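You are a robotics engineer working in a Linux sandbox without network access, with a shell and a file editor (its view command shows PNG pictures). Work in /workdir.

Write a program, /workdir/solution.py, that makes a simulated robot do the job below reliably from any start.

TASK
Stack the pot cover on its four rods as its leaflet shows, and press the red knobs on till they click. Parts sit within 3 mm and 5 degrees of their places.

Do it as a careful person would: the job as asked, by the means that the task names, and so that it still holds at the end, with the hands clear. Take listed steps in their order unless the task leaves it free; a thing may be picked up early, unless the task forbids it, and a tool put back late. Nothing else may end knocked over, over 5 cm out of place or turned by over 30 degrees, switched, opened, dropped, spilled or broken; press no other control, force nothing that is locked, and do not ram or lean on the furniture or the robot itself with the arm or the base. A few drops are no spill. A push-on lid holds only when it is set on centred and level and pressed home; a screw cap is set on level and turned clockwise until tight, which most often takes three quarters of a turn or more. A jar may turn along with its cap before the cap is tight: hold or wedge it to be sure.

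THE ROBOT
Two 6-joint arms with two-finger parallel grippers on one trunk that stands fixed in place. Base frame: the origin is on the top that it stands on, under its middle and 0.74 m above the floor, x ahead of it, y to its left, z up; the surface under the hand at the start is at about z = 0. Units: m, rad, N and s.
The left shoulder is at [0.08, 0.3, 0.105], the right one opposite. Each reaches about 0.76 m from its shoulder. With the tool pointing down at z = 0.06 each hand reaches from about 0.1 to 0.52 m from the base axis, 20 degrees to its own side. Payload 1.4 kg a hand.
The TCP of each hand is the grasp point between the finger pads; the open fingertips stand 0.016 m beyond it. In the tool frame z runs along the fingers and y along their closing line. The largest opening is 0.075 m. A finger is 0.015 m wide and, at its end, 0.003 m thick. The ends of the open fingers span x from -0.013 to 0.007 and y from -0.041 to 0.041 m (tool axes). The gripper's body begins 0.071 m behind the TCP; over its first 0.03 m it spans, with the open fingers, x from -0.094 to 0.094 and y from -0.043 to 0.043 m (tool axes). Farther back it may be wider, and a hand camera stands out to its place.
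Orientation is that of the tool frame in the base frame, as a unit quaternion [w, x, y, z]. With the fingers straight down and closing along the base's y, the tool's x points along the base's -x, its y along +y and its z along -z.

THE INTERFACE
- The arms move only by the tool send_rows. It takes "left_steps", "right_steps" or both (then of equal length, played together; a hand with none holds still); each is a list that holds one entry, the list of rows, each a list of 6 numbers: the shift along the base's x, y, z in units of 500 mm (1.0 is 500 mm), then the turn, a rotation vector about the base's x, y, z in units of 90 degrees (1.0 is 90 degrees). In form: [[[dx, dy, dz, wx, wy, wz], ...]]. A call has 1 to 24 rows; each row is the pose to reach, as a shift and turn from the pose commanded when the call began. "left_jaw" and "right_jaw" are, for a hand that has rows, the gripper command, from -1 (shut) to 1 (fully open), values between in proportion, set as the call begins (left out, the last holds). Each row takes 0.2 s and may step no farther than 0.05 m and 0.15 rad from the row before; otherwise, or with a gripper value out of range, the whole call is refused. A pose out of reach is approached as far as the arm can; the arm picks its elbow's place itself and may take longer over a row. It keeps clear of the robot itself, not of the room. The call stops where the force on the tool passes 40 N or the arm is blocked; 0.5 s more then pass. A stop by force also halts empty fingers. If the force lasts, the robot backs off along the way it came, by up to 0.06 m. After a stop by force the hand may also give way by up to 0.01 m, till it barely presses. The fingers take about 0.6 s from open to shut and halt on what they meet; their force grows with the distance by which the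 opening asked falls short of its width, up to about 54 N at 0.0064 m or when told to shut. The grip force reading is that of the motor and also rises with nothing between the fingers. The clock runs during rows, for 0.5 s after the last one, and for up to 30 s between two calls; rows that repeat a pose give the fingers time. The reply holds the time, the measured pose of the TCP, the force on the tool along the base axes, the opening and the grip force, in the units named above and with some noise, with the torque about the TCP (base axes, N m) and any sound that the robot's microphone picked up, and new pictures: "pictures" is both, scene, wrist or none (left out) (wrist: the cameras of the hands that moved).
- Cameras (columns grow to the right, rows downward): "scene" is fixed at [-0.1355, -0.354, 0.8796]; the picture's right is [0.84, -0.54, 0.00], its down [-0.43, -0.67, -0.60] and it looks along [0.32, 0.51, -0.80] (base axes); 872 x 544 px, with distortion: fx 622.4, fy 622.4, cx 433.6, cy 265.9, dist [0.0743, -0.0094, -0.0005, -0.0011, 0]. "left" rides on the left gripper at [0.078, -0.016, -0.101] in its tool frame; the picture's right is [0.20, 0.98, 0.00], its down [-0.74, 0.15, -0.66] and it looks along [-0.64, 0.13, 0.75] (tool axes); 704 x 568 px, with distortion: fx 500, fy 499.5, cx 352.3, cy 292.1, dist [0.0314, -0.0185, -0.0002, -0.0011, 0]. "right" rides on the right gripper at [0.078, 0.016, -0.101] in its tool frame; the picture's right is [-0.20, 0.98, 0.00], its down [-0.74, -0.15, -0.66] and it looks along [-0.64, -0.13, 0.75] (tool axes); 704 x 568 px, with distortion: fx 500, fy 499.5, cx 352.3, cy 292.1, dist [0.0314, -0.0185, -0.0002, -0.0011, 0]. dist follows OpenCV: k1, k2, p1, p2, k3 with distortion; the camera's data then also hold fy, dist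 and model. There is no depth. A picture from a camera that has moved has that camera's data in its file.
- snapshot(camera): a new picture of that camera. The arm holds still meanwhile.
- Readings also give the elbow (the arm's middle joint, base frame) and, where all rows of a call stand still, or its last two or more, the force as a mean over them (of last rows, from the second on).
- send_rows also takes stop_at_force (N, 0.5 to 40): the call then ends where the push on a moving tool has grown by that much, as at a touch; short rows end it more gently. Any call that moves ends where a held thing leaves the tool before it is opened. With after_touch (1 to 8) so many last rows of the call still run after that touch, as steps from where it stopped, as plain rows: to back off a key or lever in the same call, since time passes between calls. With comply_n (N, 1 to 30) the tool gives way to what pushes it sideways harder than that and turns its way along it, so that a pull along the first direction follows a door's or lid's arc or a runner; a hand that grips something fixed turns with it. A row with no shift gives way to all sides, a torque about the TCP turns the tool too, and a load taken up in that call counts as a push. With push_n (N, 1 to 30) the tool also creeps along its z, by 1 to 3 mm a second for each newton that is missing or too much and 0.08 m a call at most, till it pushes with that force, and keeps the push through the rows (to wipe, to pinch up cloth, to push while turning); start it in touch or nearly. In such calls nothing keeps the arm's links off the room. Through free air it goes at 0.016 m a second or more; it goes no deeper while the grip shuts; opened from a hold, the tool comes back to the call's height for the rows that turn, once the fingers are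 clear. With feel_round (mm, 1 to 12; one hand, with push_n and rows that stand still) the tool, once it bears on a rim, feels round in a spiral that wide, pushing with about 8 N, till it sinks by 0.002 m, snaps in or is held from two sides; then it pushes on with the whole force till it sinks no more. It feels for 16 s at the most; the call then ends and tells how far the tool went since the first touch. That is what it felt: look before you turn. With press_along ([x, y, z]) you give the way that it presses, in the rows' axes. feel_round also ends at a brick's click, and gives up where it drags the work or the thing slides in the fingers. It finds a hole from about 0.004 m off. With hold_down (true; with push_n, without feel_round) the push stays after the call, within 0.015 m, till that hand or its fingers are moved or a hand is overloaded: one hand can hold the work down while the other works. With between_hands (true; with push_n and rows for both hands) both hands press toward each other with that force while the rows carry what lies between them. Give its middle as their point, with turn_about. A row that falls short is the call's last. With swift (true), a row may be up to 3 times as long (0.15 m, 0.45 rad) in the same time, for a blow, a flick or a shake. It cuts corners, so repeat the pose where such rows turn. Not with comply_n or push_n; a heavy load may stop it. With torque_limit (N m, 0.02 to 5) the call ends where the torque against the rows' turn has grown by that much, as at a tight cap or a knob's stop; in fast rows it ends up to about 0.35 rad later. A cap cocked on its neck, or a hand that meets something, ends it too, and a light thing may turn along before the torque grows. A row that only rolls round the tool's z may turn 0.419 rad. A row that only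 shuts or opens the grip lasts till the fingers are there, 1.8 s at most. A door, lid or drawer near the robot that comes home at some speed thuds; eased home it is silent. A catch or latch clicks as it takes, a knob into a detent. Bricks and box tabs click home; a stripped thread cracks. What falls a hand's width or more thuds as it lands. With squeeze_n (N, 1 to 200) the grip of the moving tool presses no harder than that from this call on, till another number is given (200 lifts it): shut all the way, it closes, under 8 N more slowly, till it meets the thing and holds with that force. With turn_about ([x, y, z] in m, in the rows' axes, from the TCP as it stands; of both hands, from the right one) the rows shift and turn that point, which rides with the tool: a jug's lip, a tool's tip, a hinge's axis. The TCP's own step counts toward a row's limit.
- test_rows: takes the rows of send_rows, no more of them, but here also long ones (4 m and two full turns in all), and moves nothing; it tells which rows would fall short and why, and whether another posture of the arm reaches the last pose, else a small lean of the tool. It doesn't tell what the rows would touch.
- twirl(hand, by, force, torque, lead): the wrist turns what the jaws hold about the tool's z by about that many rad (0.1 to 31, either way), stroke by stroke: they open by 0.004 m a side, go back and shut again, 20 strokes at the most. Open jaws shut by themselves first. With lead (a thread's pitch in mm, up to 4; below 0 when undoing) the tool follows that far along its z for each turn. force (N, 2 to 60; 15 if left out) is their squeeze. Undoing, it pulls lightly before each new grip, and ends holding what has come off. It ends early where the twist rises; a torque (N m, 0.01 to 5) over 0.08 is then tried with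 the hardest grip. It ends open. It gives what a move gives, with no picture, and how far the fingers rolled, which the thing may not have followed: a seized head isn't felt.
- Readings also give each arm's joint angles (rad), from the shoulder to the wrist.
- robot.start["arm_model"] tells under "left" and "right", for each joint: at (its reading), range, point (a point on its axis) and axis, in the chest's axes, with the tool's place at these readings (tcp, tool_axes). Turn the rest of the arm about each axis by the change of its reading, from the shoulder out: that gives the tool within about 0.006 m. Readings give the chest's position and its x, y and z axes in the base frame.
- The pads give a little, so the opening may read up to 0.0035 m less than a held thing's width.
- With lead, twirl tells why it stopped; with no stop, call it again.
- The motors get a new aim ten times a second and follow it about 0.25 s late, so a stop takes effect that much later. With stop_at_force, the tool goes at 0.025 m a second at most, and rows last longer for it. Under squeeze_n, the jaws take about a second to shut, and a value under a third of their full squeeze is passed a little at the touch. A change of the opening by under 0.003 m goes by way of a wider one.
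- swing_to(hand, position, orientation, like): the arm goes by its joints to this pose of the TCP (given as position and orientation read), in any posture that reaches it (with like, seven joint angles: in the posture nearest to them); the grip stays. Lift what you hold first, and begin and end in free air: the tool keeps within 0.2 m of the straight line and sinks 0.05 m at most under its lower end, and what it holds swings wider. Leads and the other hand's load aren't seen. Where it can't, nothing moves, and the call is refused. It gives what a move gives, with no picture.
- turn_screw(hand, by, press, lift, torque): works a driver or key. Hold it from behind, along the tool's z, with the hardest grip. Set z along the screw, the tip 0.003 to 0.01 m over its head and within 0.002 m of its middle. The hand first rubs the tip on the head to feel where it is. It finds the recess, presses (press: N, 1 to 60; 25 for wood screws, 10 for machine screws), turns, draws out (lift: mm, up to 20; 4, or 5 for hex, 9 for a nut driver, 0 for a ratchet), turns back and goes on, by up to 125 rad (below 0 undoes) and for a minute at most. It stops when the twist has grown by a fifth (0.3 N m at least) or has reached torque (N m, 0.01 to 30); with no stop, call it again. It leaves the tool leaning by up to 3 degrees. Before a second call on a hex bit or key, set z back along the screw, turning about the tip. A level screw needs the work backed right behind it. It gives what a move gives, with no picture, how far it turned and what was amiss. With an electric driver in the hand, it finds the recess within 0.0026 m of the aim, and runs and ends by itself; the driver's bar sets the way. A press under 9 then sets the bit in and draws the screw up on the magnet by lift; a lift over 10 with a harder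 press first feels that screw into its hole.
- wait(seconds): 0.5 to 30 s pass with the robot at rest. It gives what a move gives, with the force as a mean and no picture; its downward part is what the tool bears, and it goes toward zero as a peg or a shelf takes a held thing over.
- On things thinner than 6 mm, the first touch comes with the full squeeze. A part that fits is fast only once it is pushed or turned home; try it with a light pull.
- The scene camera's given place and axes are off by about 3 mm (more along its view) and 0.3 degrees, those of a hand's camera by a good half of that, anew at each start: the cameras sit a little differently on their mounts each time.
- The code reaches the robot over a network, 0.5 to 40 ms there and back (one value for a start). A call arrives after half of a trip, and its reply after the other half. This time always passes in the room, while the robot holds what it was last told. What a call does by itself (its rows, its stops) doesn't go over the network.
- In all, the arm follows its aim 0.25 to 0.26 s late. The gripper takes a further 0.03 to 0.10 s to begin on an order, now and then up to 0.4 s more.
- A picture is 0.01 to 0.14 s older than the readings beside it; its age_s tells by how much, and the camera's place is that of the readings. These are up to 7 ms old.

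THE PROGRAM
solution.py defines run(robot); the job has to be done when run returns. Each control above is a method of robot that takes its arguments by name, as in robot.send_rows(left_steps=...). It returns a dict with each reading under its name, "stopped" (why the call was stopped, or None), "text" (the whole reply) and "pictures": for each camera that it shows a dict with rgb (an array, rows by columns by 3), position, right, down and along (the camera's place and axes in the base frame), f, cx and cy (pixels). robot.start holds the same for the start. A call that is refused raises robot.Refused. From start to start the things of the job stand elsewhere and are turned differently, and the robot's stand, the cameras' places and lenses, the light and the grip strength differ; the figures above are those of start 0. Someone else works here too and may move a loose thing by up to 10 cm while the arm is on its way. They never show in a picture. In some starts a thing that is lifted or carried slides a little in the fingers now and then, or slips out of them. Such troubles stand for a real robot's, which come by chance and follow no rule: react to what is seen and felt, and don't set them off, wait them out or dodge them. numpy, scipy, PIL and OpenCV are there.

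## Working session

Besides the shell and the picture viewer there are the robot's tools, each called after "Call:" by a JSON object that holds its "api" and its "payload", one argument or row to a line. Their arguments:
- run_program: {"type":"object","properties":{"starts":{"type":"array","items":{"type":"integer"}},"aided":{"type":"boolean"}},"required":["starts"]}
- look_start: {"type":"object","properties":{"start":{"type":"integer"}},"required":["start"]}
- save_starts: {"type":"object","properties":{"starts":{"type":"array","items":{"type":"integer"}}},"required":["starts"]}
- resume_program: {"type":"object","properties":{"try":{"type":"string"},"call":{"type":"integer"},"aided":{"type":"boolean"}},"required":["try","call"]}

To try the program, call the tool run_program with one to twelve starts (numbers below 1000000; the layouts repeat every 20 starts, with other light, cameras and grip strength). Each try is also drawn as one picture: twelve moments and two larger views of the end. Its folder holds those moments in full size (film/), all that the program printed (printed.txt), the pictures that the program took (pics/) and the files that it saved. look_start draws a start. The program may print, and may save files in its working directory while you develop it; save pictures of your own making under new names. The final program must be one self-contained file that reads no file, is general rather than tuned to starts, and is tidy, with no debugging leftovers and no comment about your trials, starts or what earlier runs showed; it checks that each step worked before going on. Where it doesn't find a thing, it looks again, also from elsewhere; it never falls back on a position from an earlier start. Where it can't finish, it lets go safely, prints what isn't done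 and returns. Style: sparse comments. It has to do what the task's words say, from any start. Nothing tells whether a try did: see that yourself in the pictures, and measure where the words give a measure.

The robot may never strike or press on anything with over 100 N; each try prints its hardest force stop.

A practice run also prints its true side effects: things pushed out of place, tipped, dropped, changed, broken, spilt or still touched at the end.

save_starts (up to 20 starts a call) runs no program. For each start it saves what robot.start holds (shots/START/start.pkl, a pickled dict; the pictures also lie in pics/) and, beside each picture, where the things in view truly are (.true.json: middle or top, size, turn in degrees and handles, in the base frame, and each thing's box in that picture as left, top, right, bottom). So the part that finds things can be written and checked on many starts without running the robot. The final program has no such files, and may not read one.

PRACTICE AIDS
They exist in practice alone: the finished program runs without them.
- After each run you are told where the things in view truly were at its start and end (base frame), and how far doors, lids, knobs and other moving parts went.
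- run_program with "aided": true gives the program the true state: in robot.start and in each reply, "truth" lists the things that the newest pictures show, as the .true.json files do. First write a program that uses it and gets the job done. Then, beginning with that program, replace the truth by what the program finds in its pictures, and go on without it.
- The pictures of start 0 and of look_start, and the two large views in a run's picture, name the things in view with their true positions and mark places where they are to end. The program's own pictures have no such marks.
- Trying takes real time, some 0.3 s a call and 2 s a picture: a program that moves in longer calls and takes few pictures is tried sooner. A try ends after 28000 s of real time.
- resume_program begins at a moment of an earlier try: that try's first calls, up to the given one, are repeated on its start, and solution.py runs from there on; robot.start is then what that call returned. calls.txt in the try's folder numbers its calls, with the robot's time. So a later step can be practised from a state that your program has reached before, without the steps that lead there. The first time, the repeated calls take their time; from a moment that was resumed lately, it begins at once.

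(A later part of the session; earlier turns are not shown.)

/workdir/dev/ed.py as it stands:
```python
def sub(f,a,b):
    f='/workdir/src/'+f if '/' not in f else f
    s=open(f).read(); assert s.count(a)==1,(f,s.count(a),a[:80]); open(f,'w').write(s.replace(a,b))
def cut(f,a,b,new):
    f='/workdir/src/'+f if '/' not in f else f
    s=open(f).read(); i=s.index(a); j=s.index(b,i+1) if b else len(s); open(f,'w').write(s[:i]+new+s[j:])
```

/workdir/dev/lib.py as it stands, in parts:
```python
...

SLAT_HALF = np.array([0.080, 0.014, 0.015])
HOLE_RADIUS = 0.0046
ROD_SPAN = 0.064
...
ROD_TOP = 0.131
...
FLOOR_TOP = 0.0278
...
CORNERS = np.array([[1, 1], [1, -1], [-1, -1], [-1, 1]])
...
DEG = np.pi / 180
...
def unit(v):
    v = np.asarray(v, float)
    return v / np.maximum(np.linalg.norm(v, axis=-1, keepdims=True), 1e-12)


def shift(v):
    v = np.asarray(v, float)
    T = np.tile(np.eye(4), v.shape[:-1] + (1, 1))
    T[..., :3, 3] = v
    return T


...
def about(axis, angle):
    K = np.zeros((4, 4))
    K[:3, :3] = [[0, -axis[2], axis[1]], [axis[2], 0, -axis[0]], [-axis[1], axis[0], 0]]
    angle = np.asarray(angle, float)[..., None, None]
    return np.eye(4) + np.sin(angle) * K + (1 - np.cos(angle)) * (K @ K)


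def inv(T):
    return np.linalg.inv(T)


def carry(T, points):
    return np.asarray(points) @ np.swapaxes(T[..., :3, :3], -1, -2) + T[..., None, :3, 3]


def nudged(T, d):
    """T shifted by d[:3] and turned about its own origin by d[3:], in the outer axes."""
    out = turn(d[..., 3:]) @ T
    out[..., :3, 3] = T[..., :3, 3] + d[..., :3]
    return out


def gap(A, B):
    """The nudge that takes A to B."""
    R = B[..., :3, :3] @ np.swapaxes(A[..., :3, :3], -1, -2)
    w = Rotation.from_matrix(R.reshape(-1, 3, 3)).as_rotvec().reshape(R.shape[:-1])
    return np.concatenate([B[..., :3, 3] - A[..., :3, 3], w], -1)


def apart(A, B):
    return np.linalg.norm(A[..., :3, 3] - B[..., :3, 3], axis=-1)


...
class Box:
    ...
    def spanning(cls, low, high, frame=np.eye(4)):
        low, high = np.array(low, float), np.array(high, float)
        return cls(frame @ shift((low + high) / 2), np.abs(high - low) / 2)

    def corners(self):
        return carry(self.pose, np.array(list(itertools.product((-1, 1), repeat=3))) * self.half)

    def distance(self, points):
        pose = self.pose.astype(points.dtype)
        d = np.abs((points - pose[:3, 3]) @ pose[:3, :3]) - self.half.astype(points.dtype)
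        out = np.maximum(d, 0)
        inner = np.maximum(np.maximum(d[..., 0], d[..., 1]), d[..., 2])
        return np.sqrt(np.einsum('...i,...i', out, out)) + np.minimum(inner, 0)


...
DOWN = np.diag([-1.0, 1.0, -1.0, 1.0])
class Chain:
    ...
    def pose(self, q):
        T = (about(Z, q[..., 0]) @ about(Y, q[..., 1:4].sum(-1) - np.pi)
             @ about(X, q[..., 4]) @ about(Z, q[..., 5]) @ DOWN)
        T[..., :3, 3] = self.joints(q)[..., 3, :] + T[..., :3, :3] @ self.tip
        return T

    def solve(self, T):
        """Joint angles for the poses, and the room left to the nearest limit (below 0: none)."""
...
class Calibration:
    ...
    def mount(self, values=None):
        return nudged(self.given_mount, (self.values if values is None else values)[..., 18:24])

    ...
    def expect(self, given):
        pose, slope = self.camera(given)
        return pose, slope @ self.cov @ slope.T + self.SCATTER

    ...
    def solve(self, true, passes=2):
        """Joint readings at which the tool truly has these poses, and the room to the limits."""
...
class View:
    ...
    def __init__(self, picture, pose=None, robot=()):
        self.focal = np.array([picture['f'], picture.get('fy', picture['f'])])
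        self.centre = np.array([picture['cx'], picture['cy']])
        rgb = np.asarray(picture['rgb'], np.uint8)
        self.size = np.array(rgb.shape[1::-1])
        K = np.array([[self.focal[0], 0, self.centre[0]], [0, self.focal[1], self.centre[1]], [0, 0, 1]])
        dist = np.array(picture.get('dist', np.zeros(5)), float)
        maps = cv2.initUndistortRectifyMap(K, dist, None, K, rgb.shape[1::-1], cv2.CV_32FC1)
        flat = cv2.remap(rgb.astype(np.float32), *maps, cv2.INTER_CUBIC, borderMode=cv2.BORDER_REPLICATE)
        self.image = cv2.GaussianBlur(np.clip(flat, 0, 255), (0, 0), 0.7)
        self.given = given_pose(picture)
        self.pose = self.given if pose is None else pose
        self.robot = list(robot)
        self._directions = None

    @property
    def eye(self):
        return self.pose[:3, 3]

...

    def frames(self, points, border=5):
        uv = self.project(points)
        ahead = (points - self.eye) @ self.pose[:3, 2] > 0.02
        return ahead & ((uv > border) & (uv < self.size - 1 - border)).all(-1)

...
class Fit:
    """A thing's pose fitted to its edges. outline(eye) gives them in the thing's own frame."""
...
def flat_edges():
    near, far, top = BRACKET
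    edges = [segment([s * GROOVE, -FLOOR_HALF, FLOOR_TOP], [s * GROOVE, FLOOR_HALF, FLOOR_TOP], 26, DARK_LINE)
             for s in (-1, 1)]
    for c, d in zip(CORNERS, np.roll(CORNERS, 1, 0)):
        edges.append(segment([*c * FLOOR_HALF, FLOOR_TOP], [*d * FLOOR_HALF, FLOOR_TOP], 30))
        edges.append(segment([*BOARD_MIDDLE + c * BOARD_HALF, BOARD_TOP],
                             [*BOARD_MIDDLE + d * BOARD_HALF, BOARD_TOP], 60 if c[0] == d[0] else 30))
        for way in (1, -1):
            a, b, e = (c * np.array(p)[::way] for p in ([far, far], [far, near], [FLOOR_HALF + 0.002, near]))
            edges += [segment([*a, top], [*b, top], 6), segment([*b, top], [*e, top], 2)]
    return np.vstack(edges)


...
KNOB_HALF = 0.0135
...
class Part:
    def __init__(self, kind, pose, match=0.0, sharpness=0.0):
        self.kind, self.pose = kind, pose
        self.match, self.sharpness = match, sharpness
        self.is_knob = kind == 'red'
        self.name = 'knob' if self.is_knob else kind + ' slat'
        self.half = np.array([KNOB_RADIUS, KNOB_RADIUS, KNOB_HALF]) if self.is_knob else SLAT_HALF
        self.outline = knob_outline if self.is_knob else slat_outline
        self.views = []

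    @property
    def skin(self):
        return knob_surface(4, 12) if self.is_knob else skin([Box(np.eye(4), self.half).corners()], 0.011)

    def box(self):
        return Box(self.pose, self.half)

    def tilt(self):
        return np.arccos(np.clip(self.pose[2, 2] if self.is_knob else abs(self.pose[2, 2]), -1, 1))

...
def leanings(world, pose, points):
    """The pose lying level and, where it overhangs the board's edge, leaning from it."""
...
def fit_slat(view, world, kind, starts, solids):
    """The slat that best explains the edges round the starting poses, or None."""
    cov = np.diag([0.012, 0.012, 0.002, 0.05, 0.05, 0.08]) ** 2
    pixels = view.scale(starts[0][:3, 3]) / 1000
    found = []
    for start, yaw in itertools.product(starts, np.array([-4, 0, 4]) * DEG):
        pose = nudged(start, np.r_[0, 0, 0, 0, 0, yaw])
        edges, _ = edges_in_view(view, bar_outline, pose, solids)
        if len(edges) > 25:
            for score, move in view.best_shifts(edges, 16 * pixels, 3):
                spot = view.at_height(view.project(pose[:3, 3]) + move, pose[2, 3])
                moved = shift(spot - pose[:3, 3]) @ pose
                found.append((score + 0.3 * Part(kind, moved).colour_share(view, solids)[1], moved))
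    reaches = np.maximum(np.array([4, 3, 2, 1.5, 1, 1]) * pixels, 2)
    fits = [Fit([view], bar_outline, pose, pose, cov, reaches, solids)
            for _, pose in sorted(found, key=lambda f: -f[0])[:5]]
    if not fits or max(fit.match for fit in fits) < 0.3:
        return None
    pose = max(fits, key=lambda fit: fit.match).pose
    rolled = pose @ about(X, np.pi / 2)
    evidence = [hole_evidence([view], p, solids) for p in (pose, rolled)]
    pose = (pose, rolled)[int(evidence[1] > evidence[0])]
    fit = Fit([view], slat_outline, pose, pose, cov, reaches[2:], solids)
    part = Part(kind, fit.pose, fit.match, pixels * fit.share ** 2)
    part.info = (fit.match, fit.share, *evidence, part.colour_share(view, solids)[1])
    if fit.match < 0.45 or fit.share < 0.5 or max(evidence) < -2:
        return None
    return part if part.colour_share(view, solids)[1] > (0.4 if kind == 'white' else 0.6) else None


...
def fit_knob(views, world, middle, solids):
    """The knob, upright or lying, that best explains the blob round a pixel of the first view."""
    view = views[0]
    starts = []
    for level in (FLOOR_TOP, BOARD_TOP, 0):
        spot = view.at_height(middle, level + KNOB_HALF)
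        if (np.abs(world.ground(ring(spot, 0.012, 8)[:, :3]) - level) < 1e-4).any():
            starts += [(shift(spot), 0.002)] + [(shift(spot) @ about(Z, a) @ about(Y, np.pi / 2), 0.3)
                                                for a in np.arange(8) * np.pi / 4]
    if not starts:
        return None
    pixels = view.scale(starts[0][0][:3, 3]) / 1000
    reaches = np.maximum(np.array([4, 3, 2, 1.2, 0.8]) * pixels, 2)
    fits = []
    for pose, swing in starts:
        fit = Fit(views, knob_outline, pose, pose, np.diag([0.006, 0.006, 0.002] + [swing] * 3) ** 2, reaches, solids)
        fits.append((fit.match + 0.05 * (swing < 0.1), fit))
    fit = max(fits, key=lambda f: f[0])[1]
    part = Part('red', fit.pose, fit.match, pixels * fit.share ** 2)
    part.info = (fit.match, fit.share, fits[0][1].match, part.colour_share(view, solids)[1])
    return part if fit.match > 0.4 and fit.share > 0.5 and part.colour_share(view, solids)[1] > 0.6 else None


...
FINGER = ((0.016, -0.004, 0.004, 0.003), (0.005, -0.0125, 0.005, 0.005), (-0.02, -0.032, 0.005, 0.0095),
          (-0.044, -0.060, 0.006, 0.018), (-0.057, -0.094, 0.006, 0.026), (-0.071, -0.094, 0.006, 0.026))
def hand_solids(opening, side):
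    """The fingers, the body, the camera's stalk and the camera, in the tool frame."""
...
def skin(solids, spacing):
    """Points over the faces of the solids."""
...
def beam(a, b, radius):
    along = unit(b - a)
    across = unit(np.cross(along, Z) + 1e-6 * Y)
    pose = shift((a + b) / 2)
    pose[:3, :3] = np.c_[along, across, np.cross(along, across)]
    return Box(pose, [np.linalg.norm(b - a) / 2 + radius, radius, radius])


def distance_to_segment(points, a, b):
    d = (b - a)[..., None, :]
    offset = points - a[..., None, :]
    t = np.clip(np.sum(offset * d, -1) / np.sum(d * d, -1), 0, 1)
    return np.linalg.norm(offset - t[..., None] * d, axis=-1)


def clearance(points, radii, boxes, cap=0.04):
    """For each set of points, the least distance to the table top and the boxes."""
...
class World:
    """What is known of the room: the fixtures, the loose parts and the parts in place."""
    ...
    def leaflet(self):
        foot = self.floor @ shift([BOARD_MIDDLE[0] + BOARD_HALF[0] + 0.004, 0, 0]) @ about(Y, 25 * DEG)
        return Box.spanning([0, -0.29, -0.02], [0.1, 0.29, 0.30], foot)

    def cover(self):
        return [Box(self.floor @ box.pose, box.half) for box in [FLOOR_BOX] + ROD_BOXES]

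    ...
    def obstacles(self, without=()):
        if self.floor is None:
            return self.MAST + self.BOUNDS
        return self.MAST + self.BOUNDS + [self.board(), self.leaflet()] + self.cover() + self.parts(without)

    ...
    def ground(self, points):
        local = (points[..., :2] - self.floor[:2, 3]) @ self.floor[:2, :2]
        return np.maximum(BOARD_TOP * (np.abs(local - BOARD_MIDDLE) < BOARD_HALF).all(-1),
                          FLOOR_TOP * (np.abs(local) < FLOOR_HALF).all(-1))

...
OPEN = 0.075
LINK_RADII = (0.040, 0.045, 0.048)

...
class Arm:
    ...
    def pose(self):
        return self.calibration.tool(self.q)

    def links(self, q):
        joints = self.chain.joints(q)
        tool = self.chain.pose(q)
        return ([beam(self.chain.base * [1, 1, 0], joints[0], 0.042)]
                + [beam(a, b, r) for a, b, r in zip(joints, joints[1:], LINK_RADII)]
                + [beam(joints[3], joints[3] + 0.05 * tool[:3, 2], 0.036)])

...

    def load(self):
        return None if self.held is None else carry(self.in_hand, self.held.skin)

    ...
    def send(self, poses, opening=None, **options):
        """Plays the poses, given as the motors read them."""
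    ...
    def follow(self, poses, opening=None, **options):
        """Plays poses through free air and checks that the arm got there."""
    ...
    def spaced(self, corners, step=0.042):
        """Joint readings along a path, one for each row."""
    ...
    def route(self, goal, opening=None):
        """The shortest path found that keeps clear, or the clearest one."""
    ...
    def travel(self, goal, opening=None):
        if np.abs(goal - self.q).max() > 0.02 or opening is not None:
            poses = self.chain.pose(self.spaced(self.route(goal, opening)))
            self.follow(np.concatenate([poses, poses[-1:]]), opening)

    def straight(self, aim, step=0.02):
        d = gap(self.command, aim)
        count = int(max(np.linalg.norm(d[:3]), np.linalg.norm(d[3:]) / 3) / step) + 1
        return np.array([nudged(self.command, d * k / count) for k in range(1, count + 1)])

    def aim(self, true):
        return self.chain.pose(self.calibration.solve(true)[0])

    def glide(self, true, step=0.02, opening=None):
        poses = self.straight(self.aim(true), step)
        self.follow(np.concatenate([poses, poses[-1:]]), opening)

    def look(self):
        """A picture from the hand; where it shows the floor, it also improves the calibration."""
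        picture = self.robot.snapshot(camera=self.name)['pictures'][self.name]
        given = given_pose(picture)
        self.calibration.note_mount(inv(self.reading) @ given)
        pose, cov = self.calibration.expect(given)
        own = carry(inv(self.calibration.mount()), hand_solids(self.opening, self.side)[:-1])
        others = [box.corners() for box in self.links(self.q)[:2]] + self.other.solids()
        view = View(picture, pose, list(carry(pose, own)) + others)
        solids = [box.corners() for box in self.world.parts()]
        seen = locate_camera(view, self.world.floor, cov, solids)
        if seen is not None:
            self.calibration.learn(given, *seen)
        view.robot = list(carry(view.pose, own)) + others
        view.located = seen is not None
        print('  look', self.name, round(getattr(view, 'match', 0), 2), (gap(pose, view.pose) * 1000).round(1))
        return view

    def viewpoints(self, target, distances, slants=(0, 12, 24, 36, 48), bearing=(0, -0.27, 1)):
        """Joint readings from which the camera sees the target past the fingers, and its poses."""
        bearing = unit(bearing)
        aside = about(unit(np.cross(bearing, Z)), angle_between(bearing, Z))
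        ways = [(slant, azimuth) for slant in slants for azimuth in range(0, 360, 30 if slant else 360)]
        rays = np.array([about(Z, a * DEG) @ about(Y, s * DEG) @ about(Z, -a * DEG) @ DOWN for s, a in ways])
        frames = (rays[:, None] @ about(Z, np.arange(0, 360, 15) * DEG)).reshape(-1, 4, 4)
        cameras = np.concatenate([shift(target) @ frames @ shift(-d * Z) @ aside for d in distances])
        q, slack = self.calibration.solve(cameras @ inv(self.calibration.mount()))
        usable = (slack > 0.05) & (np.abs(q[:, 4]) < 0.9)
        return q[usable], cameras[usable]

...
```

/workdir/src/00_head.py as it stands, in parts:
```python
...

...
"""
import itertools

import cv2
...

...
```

```bash
cd /workdir; python3 - <<'EOF'
import sys; sys.path.insert(0,'dev')
from ed import *
cut('60_arm.py','    def links(','    def load(','''    def bones(self, q):
        """Ends of the links, from the foot to the hand, and of the wrist's motor."""
        joints = self.chain.joints(q)
        frame = about(Z, q[..., 0]) @ about(Y, q[..., 1:4].sum(-1) - np.pi)
        shoulder, elbow, knuckle, wrist = np.moveaxis(joints, -2, 0)
        crook = elbow + 0.05 * np.cross(unit(knuckle - elbow), frame[..., :3, 1])
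        palm = wrist - 0.055 * (frame @ about(X, q[..., 4]))[..., :3, 2]
        foot = np.broadcast_to(self.chain.base * [1, 1, 0], shoulder.shape)
        return [(foot, shoulder), (shoulder, elbow), (elbow, crook), (crook, knuckle), (knuckle, wrist),
                (wrist, palm), (wrist, wrist + 0.07 * frame[..., :3, 0])]

    def links(self, q):
        return [beam(a, b, r) for (a, b), r in zip(self.bones(q), LINK_RADII)]

    def at_rest(self):
        hand = Box.spanning([-0.1, -0.07, -0.13], [0.11, 0.07, 0.02], self.chain.pose(self.rest))
        return self.links(self.rest) + [hand]

    def solids(self):
        return [box.corners() for box in self.links(self.q)] + list(
            carry(self.pose, hand_solids(self.opening, self.side)))

    def room(self, q, opening, load=None, without=(), cap=0.04):
        """Clearance of the arm and its load at each of the joint readings, the other arm at rest."""
        key = round(opening, 3)
        if key not in self.skins:
            self.skins[key] = skin(hand_solids(key, self.side), 0.013)
        local = self.skins[key]
        margins = np.clip(0.1 * (FINGER[0][0] - local[:, 2]), 0, 0.005)
        if load is not None:
            local, margins = np.vstack([local, load]), np.r_[margins, np.zeros(len(load))]
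        hand = carry(self.calibration.tool(q), local)
        bones = self.bones(q)
        counts = (6, 2, 7, 2, 2, 2)
        balls = np.concatenate([np.linspace(a, b, n + 1, axis=1)[:, 1:] for (a, b), n in zip(bones[1:], counts)], 1)
        boxes = self.world.obstacles(without) + self.other.at_rest()
        own = [distance_to_segment(hand[:, ::4], *bone).min(1) - 0.055 for bone in bones[:2]]
        return np.minimum.reduce([clearance(hand, margins, boxes, cap),
                                  clearance(balls, np.repeat(LINK_RADII[1:], counts) + 0.01, boxes, cap)] + own)

''')
sub('60_arm.py','LINK_RADII = (0.040, 0.045, 0.048)','LINK_RADII = (0.042, 0.040, 0.050, 0.036, 0.040, 0.032, 0.036)')
sub('60_arm.py','hand_solids(self.opening, self.side)[:-1]','hand_solids(self.opening, self.side)[:-2]')
sub('60_arm.py','''        view.located = seen is not None
''','''        view.cov = self.calibration.expect(given)[1]
''')
sub('60_arm.py','''        if np.abs(goal - self.q).max() > 0.02 or opening is not None:
            poses = self.chain.pose(self.spaced(self.route(goal, opening)))
            self.follow(np.concatenate([poses, poses[-1:]]), opening)
''','''        self.other.park()
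        self.follow(self.chain.pose(self.spaced(self.route(goal, opening))), opening)

    def park(self):
        if np.abs(self.rest - self.q).max() > 0.05:
            self.follow(self.chain.pose(self.spaced(self.route(self.rest))))
''')
sub('60_arm.py','''        poses = self.straight(self.aim(true), step)
        self.follow(np.concatenate([poses, poses[-1:]]), opening)
''','''        self.follow(self.straight(self.aim(true), step), opening)

    def settle(self, true, within=0.0004):
        """Leads the command on until friction lets the tool reach the pose."""
        for _ in range(4):
            miss = gap(self.pose, true)
            print('  settle', (miss * 1000).round(1))
            if np.linalg.norm(miss[:2]) < within and np.abs(miss[2:] * [0.3, 0.04, 0.04, 0.07]).max() < within:
                return
            self.send([nudged(self.command, miss)])

    def push(self, way, force, step=0.01):
        """Moves by a vector until the force has grown by that much."""
        return self.send(self.straight(shift(way) @ self.command, step), stop_at_force=force)

    def grip(self, opening):
        return self.send([self.command], opening)
''')
sub('60_arm.py','''self.calibration.solve(cameras @ inv(self.calibration.mount()))
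        usable = (slack > 0.05)''','''self.calibration.solve(cameras @ inv(self.calibration.mount()), 0)
        usable = (slack > 0.12)''')
sub('60_arm.py','''        picture = self.robot.snapshot(camera=self.name)['pictures'][self.name]
''','''        picture = self.send([self.command], pictures='wrist')['pictures'][self.name]
''')
sub('30_view.py','''        self._directions = None

''','''        self.cov = np.diag([0.005] * 3 + [0.006] * 3) ** 2
        self._directions = None

''')
sub('30_view.py','''    def frames(self''','''    def doubt(self, point):
        """Covariance that the camera's uncertain pose lends to a thing at a point."""
        lever = np.eye(6)
        lever[:3, 3:] = np.cross(np.eye(3), point - self.eye).T
        return lever @ self.cov @ lever.T

    def frames(self''')
sub('45_parts.py','''0.05, 0.05, 0.08]) ** 2
''','''0.05, 0.05, 0.08]) ** 2 + view.doubt(starts[0][:3, 3])
''')
sub('45_parts.py','''        fit = Fit(views, knob_outline, pose, pose, np.diag([0.006, 0.006, 0.002] + [swing] * 3) ** 2, reaches, solids)
''','''        cov = np.diag([0.006, 0.006, 0.002] + [swing] * 3) ** 2 + view.doubt(pose[:3, 3])
        fit = Fit(views, knob_outline, pose, pose, cov, reaches, solids)
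''')
sub('45_parts.py','fit.match < 0.45 or fit.share < 0.5 or max(evidence) < -2','fit.match < (0.45 if max(evidence) > 2 else 0.6) or fit.share < 0.5 or max(evidence) < -2')
sub('40_floor.py','60 if c[0] == d[0] else 30','90 if c[0] == d[0] else 40')
EOF
cat > src/70_plan.py <<'EOF'
# ---------------------------------------------------------------- choosing grips

APPROACH = 0.045
HOVER = 0.005
OPENINGS = (0.054, 0.040)
RELEASE = 0.040
ROLL = 60 * DEG


class Grips:
    """The ways to hold a kind of part: tool poses in the part's frame, and their costs."""

    def __init__(self, is_knob):
        if is_knob:
            self.lean = np.array([-60, -50, -40, -30, -15, 0, 10, 20, 30, 40, 50, 60, 70]) * DEG
            pinch, pad = np.array([0, 0, -0.004]), [-0.002, 0, 0.0095]
            self.cost = 1.5 * (self.lean - 10 * DEG) ** 2
            self.spins = about(Z, np.arange(0, 360, 15) * DEG)
        else:
            self.lean, offset = np.array(list(itertools.product(np.arange(-16, 41, 8) * DEG, (0, -0.015, 0.015)))).T
            pinch, pad = offset[:, None] * X, [-0.004, 0, 0.005]
            self.cost = 2 * (self.lean - 14 * DEG) ** 2 + 30 * np.abs(offset)
            self.spins = about(Z, [0, np.pi])
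        self.poses = shift(pinch) @ about(Y, -self.lean) @ DOWN @ shift(-np.array(pad))


GRIPS = {is_knob: Grips(is_knob) for is_knob in (False, True)}


class Move:
    """Take the part by a grip on one of its frames, and bring that frame to the goal."""

    def __init__(self, cost, arm, part, frame, grip, opening, goal, seat=None):
        self.cost, self.arm, self.part = cost, arm, part
        self.frame, self.grip, self.opening = frame, grip, opening
        self.goal, self.seat = goal, seat


def upward(tool):
    """The way up between the fingers."""
    y = tool[..., :3, 1]
    return unit(Z - y * y[..., 2:])


def reach_cost(arm, tools, rise, passes=1):
    """Cost of the postures at the tool poses and above them; infinite out of reach."""
    cost = 0
    for height in (0, rise):
        q, slack = arm.calibration.solve(shift(height * upward(tools)) @ tools, passes)
        cost = cost + np.where(slack > 0.04, 2.5 * np.maximum(0.25 - slack, 0) + 0.3 * q[..., 4] ** 2
                               + 0.3 * np.maximum(q[..., 1] - 0.3, 0), np.inf)
    return cost


def access_cost(arm, tools, rise, opening, without=()):
    """As reach_cost, but also infinite where the hand would touch something on its way down."""
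    cost = reach_cost(arm, tools, rise)
    for height in (0, 0.012, (0.012 + rise) / 2, rise):
        live = np.isfinite(cost)
        if live.any():
            q = arm.calibration.solve(shift(height * upward(tools[live])) @ tools[live])[0]
            room = arm.room(q, opening, without=without, cap=0.013)
            cost[live] += np.where(room > 0.001, 25 * (0.013 - room) * (height > 0), np.inf)
    return cost


def face_up(part):
    """The part's frame, for a slat turned so that z is its uppermost face, and whether that has the holes."""
    if part.is_knob:
        return part.pose, True
    frames = part.pose @ about(X, np.arange(4) * np.pi / 2)
    k = frames[:, 2, 2].argmax()
    return frames[k], k % 2 == 0


def pick_options(arm, part):
    """For each grip: the least cost of taking the part by it, with the frame and the opening."""
    grips = GRIPS[part.is_knob]
    frame = face_up(part)[0]
    if part.is_knob:
        frames = frame @ about(Z, np.arctan2(frame[2, 1], frame[2, 0])) @ grips.spins
        extra = 3 * np.abs(frames[:, 2, 1])
    else:
        roll = np.arctan2(frame[2, 1], frame[2, 2])
        levelled = np.array([0, 0.5, 1]) * roll if abs(roll) > 0.1 else np.zeros(1)
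        frames = ((frame @ about(X, -levelled))[:, None] @ grips.spins).reshape(-1, 4, 4)
        extra = 2 * np.abs(levelled).repeat(2)
    tools = frames[:, None] @ grips.poses
    cost = np.array([access_cost(arm, tools, APPROACH, opening, [part]) + extra[:, None] + 0.4 * k
                     for k, opening in enumerate(OPENINGS)])
    for name, tool in part.failures:
        if name == arm.name:
            cost += 3 * np.exp(-np.sum(gap(tool, tools)[..., 3:] ** 2, -1) / 0.3)
    cost = cost.reshape(-1, len(grips.poses))
    wide, which = np.divmod(cost.argmin(0), len(frames))
    return cost.min(0), frames[which], np.array(OPENINGS)[wide]


def hover_height(seat):
    return ROD_TOP + HOVER + seat.half[2] - seat.pose[2, 3]


def seat_options(arm, seats):
    """For each grip: the least cost of bringing a part to a seat, with the goal and the seat."""
    grips = GRIPS[seats[0].is_knob]
    goals = np.concatenate([seat.pose @ grips.spins for seat in seats])
    cost = access_cost(arm, goals[:, None] @ grips.poses, hover_height(seats[0]) + 0.012, RELEASE) + grips.cost
    best = cost.argmin(0)
    return 1.5 * cost.min(0), goals[best], [seats[k // len(grips.spins)] for k in best]


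def free_spots(world, part, spare):
    """Level poses for the part that have room round them."""
    xy = np.array(list(itertools.product(np.arange(0.13, 0.5, 0.03), np.arange(-0.54, 0.55, 0.03))))
    spots = shift(np.c_[xy, world.ground(xy) + part.half[2]])
    spots = (spots[:, None] @ about(Z, np.arange(0, 180, 180 if part.is_knob else 15) * DEG)).reshape(-1, 4, 4)
    axis = np.linspace(-1, 1, 9)[:, None] * (part.half[0] - part.half[1]) * X
    rim = Box(np.eye(4), [0.045, 0.014 + spare, 0] if not part.is_knob else [0.02 + spare] * 3).corners()
    level = np.ptp(world.ground(carry(spots, rim)), axis=1) == 0
    level &= world.ground(carry(spots, 1.4 * axis)).max(1) < spots[:, 2, 3] - 0.01
    boxes = world.MAST + [world.leaflet()] + world.cover() + world.parts([part])
    room = np.min([box.distance(carry(spots, axis)).min(1) for box in boxes], 0)
    return spots[level & (room > 0.04 + spare)]


def resting_ways(part, holes_up):
    """Poses, from a spot, in which the hand may let go so that the part settles the right way up."""
    if part.is_knob:
        leans = np.array([0, -10, 10, -20, 20]) * DEG
        ways, cost = about(Y, leans), 4 * np.abs(leans)
    else:
        ways = about(X, [0] if holes_up else [-ROLL, ROLL])
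        cost = np.zeros(len(ways))
    lift = -carry(ways, part.skin)[..., 2].min(1) - part.half[2]
    return shift(lift[:, None] * Z) @ ways, cost


def relay(world, arms, part, picks, seatings):
    """A move that lays the part down, the right way up, where it can be taken to a seat."""
    grips = GRIPS[part.is_knob]
    holes_up = face_up(part)[1]
    spots = free_spots(world, part, 0.0 if part.tilt() < 0.6 else 0.015)
    spots = spots[apart(spots, part.pose) > (0.04 if part.tilt() < 0.6 else -1)]
    onward = []
    for arm in arms:
        cost = seatings[arm][0] + np.where(np.abs(grips.lean) < 35 * DEG, 0, np.inf)
        for g in np.argsort(cost)[:3]:
            if np.isfinite(cost[g]):
                tools = spots[:, None] @ grips.spins @ grips.poses[g]
                onward.append((arm, tools, reach_cost(arm, tools, APPROACH, 0).min(1) + cost[g]))
    detour = 12 + 10 * apart(spots, world.floor)
    value = np.minimum.reduce([detour] + [cost for _, _, cost in onward])
    ways, way_cost = resting_ways(part, holes_up)
    if part.tilt() < 0.6:
        ways, way_cost = ways[:1], way_cost[:1]
    goals = spots[:, None, None] @ grips.spins[::2 if part.is_knob else 1, None] @ ways
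    options, costs = [], []
    for arm in arms:
        cost = picks[arm][0] + 0.3 * grips.cost
        for g in np.argsort(cost)[:5]:
            if np.isfinite(cost[g]):
                options.append((arm, g))
                costs.append(reach_cost(arm, goals @ grips.poses[g], APPROACH, 0) + cost[g] + way_cost
                             + (value + apart(spots, part.pose))[:, None, None])
    best = None
    for (arm, g), cost in zip(options, costs):
        order = np.argsort(cost, axis=None)[:min(np.isfinite(cost).sum(), 1500)]
        for batch in np.array_split(order, len(order) // 60 + 1):
            index = np.unravel_index(batch, cost.shape)
            if not len(batch) or (best and cost[index][0] > best.cost - 0.3):
                break
            tools = goals[index] @ grips.poses[g]
            total = cost[index] + access_cost(arm, tools, APPROACH, RELEASE - 0.01 * (not holes_up), [part])
            total -= reach_cost(arm, tools, APPROACH, 0)
            for k in np.argsort(total)[:4]:
                if total[k] < (best.cost if best else np.inf):
                    s = index[0][k]
                    if not any(np.isfinite(access_cost(a, t[s], APPROACH, OPENINGS[0], [part])).any()
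                               for a, t, _ in onward):
                        total[k] += detour[s] - value[s]
                    if not best or total[k] < best.cost:
                        best = Move(total[k], arm, part, picks[arm][1][g], grips.poses[g], picks[arm][2][g],
                                    goals[index][k])
    return best


def plan_move(world, arms, parts, seats, busy=None):
    """The best next move for one of the parts: to a seat if possible, else to a better place."""
    grips = GRIPS[seats[0].is_knob]
    seatings = {arm: seat_options(arm, seats) for arm in arms}
    picks = {part: {arm: pick_options(arm, part) for arm in arms} for part in parts}
    moves = []
    for part, arm in itertools.product(parts, arms):
        (take, frames, openings), (put, goals, places) = picks[part][arm], seatings[arm]
        g = np.argmin(take + put)
        if face_up(part)[1] and np.isfinite(take[g] + put[g]):
            cost = take[g] + put[g] + 0.5 * (arm is not busy) - part.match
            moves.append(Move(cost, arm, part, frames[g], grips.poses[g], openings[g], goals[g], places[g]))
    if moves:
        return min(moves, key=lambda move: move.cost)
    for part in sorted(parts, key=lambda p: len(p.failures) - p.match):
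        move = relay(world, arms, part, picks[part], seatings)
        if move:
            return move
    return None


def seats_of(world, kind):
    """Where the parts of a kind belong. The floor's grooves run along its y."""
    if kind == 'red':
        height = FLOOR_TOP + 6 * SLAT_HALF[2] + KNOB_HALF
        return [Part(kind, world.floor @ shift([*corner * ROD_SPAN, height])) for corner in CORNERS]
    layer = LAYERS.index(kind)
    frame = world.floor @ about(Z, (layer + 1) * np.pi / 2)
    return [Part(kind, frame @ shift([0, side * ROD_SPAN, FLOOR_TOP + (2 * layer + 1) * SLAT_HALF[2]]))
            for side in (-1, 1)]
EOF
python3 - <<'EOF'
import sys; sys.path.insert(0,'dev')
from ed import *
sub('00_head.py','SLAT_HALF =',"LAYERS = ('yellow', 'blue', 'white', 'red')\nSLAT_HALF =")
sub('45_parts.py','        self.views = []\n','        self.failures = []\n')
EOF
cat > dev/tplan.py <<'EOF'
from u import *
from lib import *
import time
class R: pass
def world_of(s,rng,jit=0):
    r=R();r.start=pickle.load(open(f'shots/{s}/start.pkl','rb'));seen={}
    for c in ['scene','left','right']:
        for t in json.load(open(f'shots/{s}/pics/000_{c}.true.json'))['things']: seen[(t['name'],tuple(t['centre']))]=t
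    W=World();A=[Arm(r,n,W) for n in('left','right')];A[0].other=A[1];A[1].other=A[0]
    W.floor=shift([*[t for t in seen.values() if t['name']=='pot cover floor'][0]['centre'][:2],0])
    for t in seen.values():
        T=shift(t['centre'])@about(Z,t['yaw']*DEG)
        if t['name']=='post knob': W.loose.append(Part('red',T@about(Z,rng.uniform(0,7))@about(Y,t['tilt']*DEG)))
        elif t['name'].endswith('slat'):
            p=Part(t['name'].split()[0],T)
            if t['tilt']==90: p.pose=T@about(X,np.pi/2)
            elif t['tilt']>0: p.pose=leanings(W,T,p.skin)[:2][-1]
            W.loose.append(p)
    return W,A
if __name__=='__main__':
  for s in eval(sys.argv[1]):
    W,A=world_of(s%20,np.random.default_rng(s));out=[];t0=time.time();busy=None
    for kind in LAYERS:
        seats=seats_of(W,kind)
        for it in range(12):
            parts=[p for p in W.loose if p.kind==kind]
            if not parts: break
            m=plan_move(W,A,parts,seats,busy)
            if m is None: out.append('FAIL '+kind+str([p.pose[:3,3] for p in parts]));W.stacked+=seats;W.loose=[p for p in W.loose if p not in parts];break
            busy=m.arm
            lean=np.arctan2(m.grip[0,2],-m.grip[2,2])/DEG
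            out.append(f"{kind[0] if m.seat else '*'+kind[0]}{m.arm.name[0].upper()}{lean:.0f}:{m.cost:.1f}")
            if m.seat: seats.remove(m.seat);W.stacked.append(m.seat);W.loose.remove(m.part)
            else:
                p=m.goal[:3,3];m.part.pose=shift([*p[:2],W.ground(p)+m.part.half[2]])@about(Z,np.arctan2(m.goal[1,0],m.goal[0,0]))
    print(s,round(time.time()-t0),' '.join(out),flush=True)
EOF
python3 dev/build.py; export OMP_NUM_THREADS=1 OPENBLAS_NUM_THREADS=1; python3 dev/tplan.py "range(10)" > /tmp/a & python3 dev/tplan.py "range(10,20)" >/tmp/b; wait; cat /tmp/a /tmp/b
```

```text
0 5 *yL0:1.1 yL16:1.0 *yR24:1.7 yL16:1.8 bL16:0.1 bL16:0.3 wR32:1.9 FAIL white[array([0.142, 0.444, 0.014])] rR30:0.3 rL20:0.6 rL-15:1.2 FAIL red[array([0.133, 0.003, 0.012])]
1 3 yR16:2.0 FAIL yellow[array([0.181, 0.12 , 0.015])] bR16:0.0 bL32:2.3 wR24:0.7 wR-8:2.8 rR20:0.1 rR10:0.3 rR30:0.8 rR-15:1.4
2 3 yL16:2.5 *yR16:1.6 yL16:1.8 bL16:0.4 FAIL blue[array([0.179, 0.18 , 0.015])] wL24:0.2 wL32:1.1 rL30:0.7 rL-15:0.9 rR40:1.2 rL0:2.1
3 4 yR16:1.6 *yL24:1.6 yR16:1.8 bR16:0.1 bL32:1.9 wR24:0.9 wR8:1.6 rR20:0.1 rR20:0.1 rR10:0.3 rR30:0.5
4 3 yR16:1.4 *yL16:1.8 yR16:2.2 bR8:1.3 bL16:1.5 wL24:0.2 wR24:0.9 rR20:0.3 rR10:0.4 rR20:0.5
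5 5 yL16:2.0 yR16:2.7 bL32:1.1 *bR-16:1.0 bR16:0.0 wR16:0.2 FAIL white[array([0.156, 0.074, 0.014])] rR20:0.1 rR20:0.3 rR30:0.7 FAIL red[array([0.134, 0.184, 0.013])]
6 4 yR16:1.6 FAIL yellow[array([0.154, 0.172, 0.014])] bR16:0.1 bR32:1.3 wR24:0.5 wR-8:1.2 rR20:0.1 rR-15:0.8 rR-15:1.4
7 6 *yL8:14.0 *yL24:13.8 *yL16:14.0 *yL24:13.8 *yL16:14.0 *yL24:13.8 *yL16:14.0 *yL24:13.8 *yL16:14.0 *yL24:13.8 *yL16:14.0 *yL24:13.8 bL16:0.0 bL8:1.1 wL16:1.0 wL24:1.8 rL20:0.1 rL20:0.1 rL10:0.6 FAIL red[array([0.186, 0.287, 0.014])]
8 3 yR16:1.6 yR16:1.4 bR16:0.6 bL32:2.0 wR24:0.7 *wR8:1.8 wR24:0.5 rR10:0.1 rR20:0.2 rR20:0.3 rR10:0.9
9 3 yR16:1.3 *yL16:1.6 yR16:1.9 bR16:0.2 bL24:1.2 wR16:1.0 wR32:1.3 rR20:0.1 rR20:0.1 rL30:0.9 rL50:1.6
10 4 yR16:1.7 *yL24:1.8 yR16:2.0 bR16:0.2 bL32:1.9 wL40:1.2 FAIL white[array([ 0.141, -0.373,  0.014])] rL30:0.4 rL50:1.2 rR70:4.4 *rL-50:2.0 rR20:0.6
11 3 yL16:1.2 yL16:2.0 bL16:0.2 bR24:1.7 wR24:0.1 wL24:1.0 rL20:0.1 rL20:0.5 rL20:0.7 rR60:3.2
12 3 yR16:1.8 FAIL yellow[array([ 0.178, -0.039,  0.015])] bR16:0.7 bR32:1.2 wR8:0.9 wR40:2.5 rR20:0.1 rR10:0.5 rR10:1.1 rL60:2.7
13 4 *yL24:1.3 yR16:1.5 *yR-16:1.9 yR16:1.3 bR16:0.0 FAIL blue[array([0.179, 0.158, 0.015])] wR24:0.3 wR24:0.7 rR20:0.1 rR10:0.5 rR20:0.3 rR10:0.6
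14 4 yR16:1.7 *yL-8:1.8 yR16:1.8 bR16:0.3 bL32:1.9 wR16:1.0 *wL-8:1.8 wR24:1.1 rR20:0.1 rR20:0.1 rR20:0.2 FAIL red[array([ 0.153, -0.218,  0.013])]
15 4 *yL-8:1.2 yL16:1.2 *yR16:1.7 yL16:2.1 bL16:0.0 bR32:2.1 wL24:0.8 wL40:2.3 rL20:0.1 rL20:0.1 rL20:0.2 rL20:0.4
16 5 yR16:1.2 *yL16:13.6 *yL24:13.6 *yL24:14.0 *yL24:13.6 *yL24:14.0 *yL24:13.6 *yL24:14.0 *yL24:13.6 *yL24:14.0 *yL24:13.6 *yL24:14.0 bL16:0.2 bR24:1.1 wR16:0.1 wR32:1.2 rR20:0.1 rL20:0.6 rL20:0.1
17 3 yR16:1.7 *yL16:1.8 yR16:1.8 bR16:0.0 bL32:1.9 wR16:0.8 wR24:0.7 rR20:0.1 rR20:0.3 FAIL red[array([ 0.129, -0.034,  0.012]), array([ 0.184, -0.334,  0.014])]
18 3 yL16:1.4 *yL24:1.7 yR16:2.0 bR16:0.2 bL24:0.7 wR16:0.6 wL40:1.9 rL20:0.1 rR20:0.6 rR20:0.4 rL-60:5.5
19 3 yL16:1.7 yR16:3.6 bR16:0.0 bL24:0.7 wR8:1.0 wR32:2.0 rR20:0.8 rR-15:0.8 rR60:3.1 rL70:3.5
```

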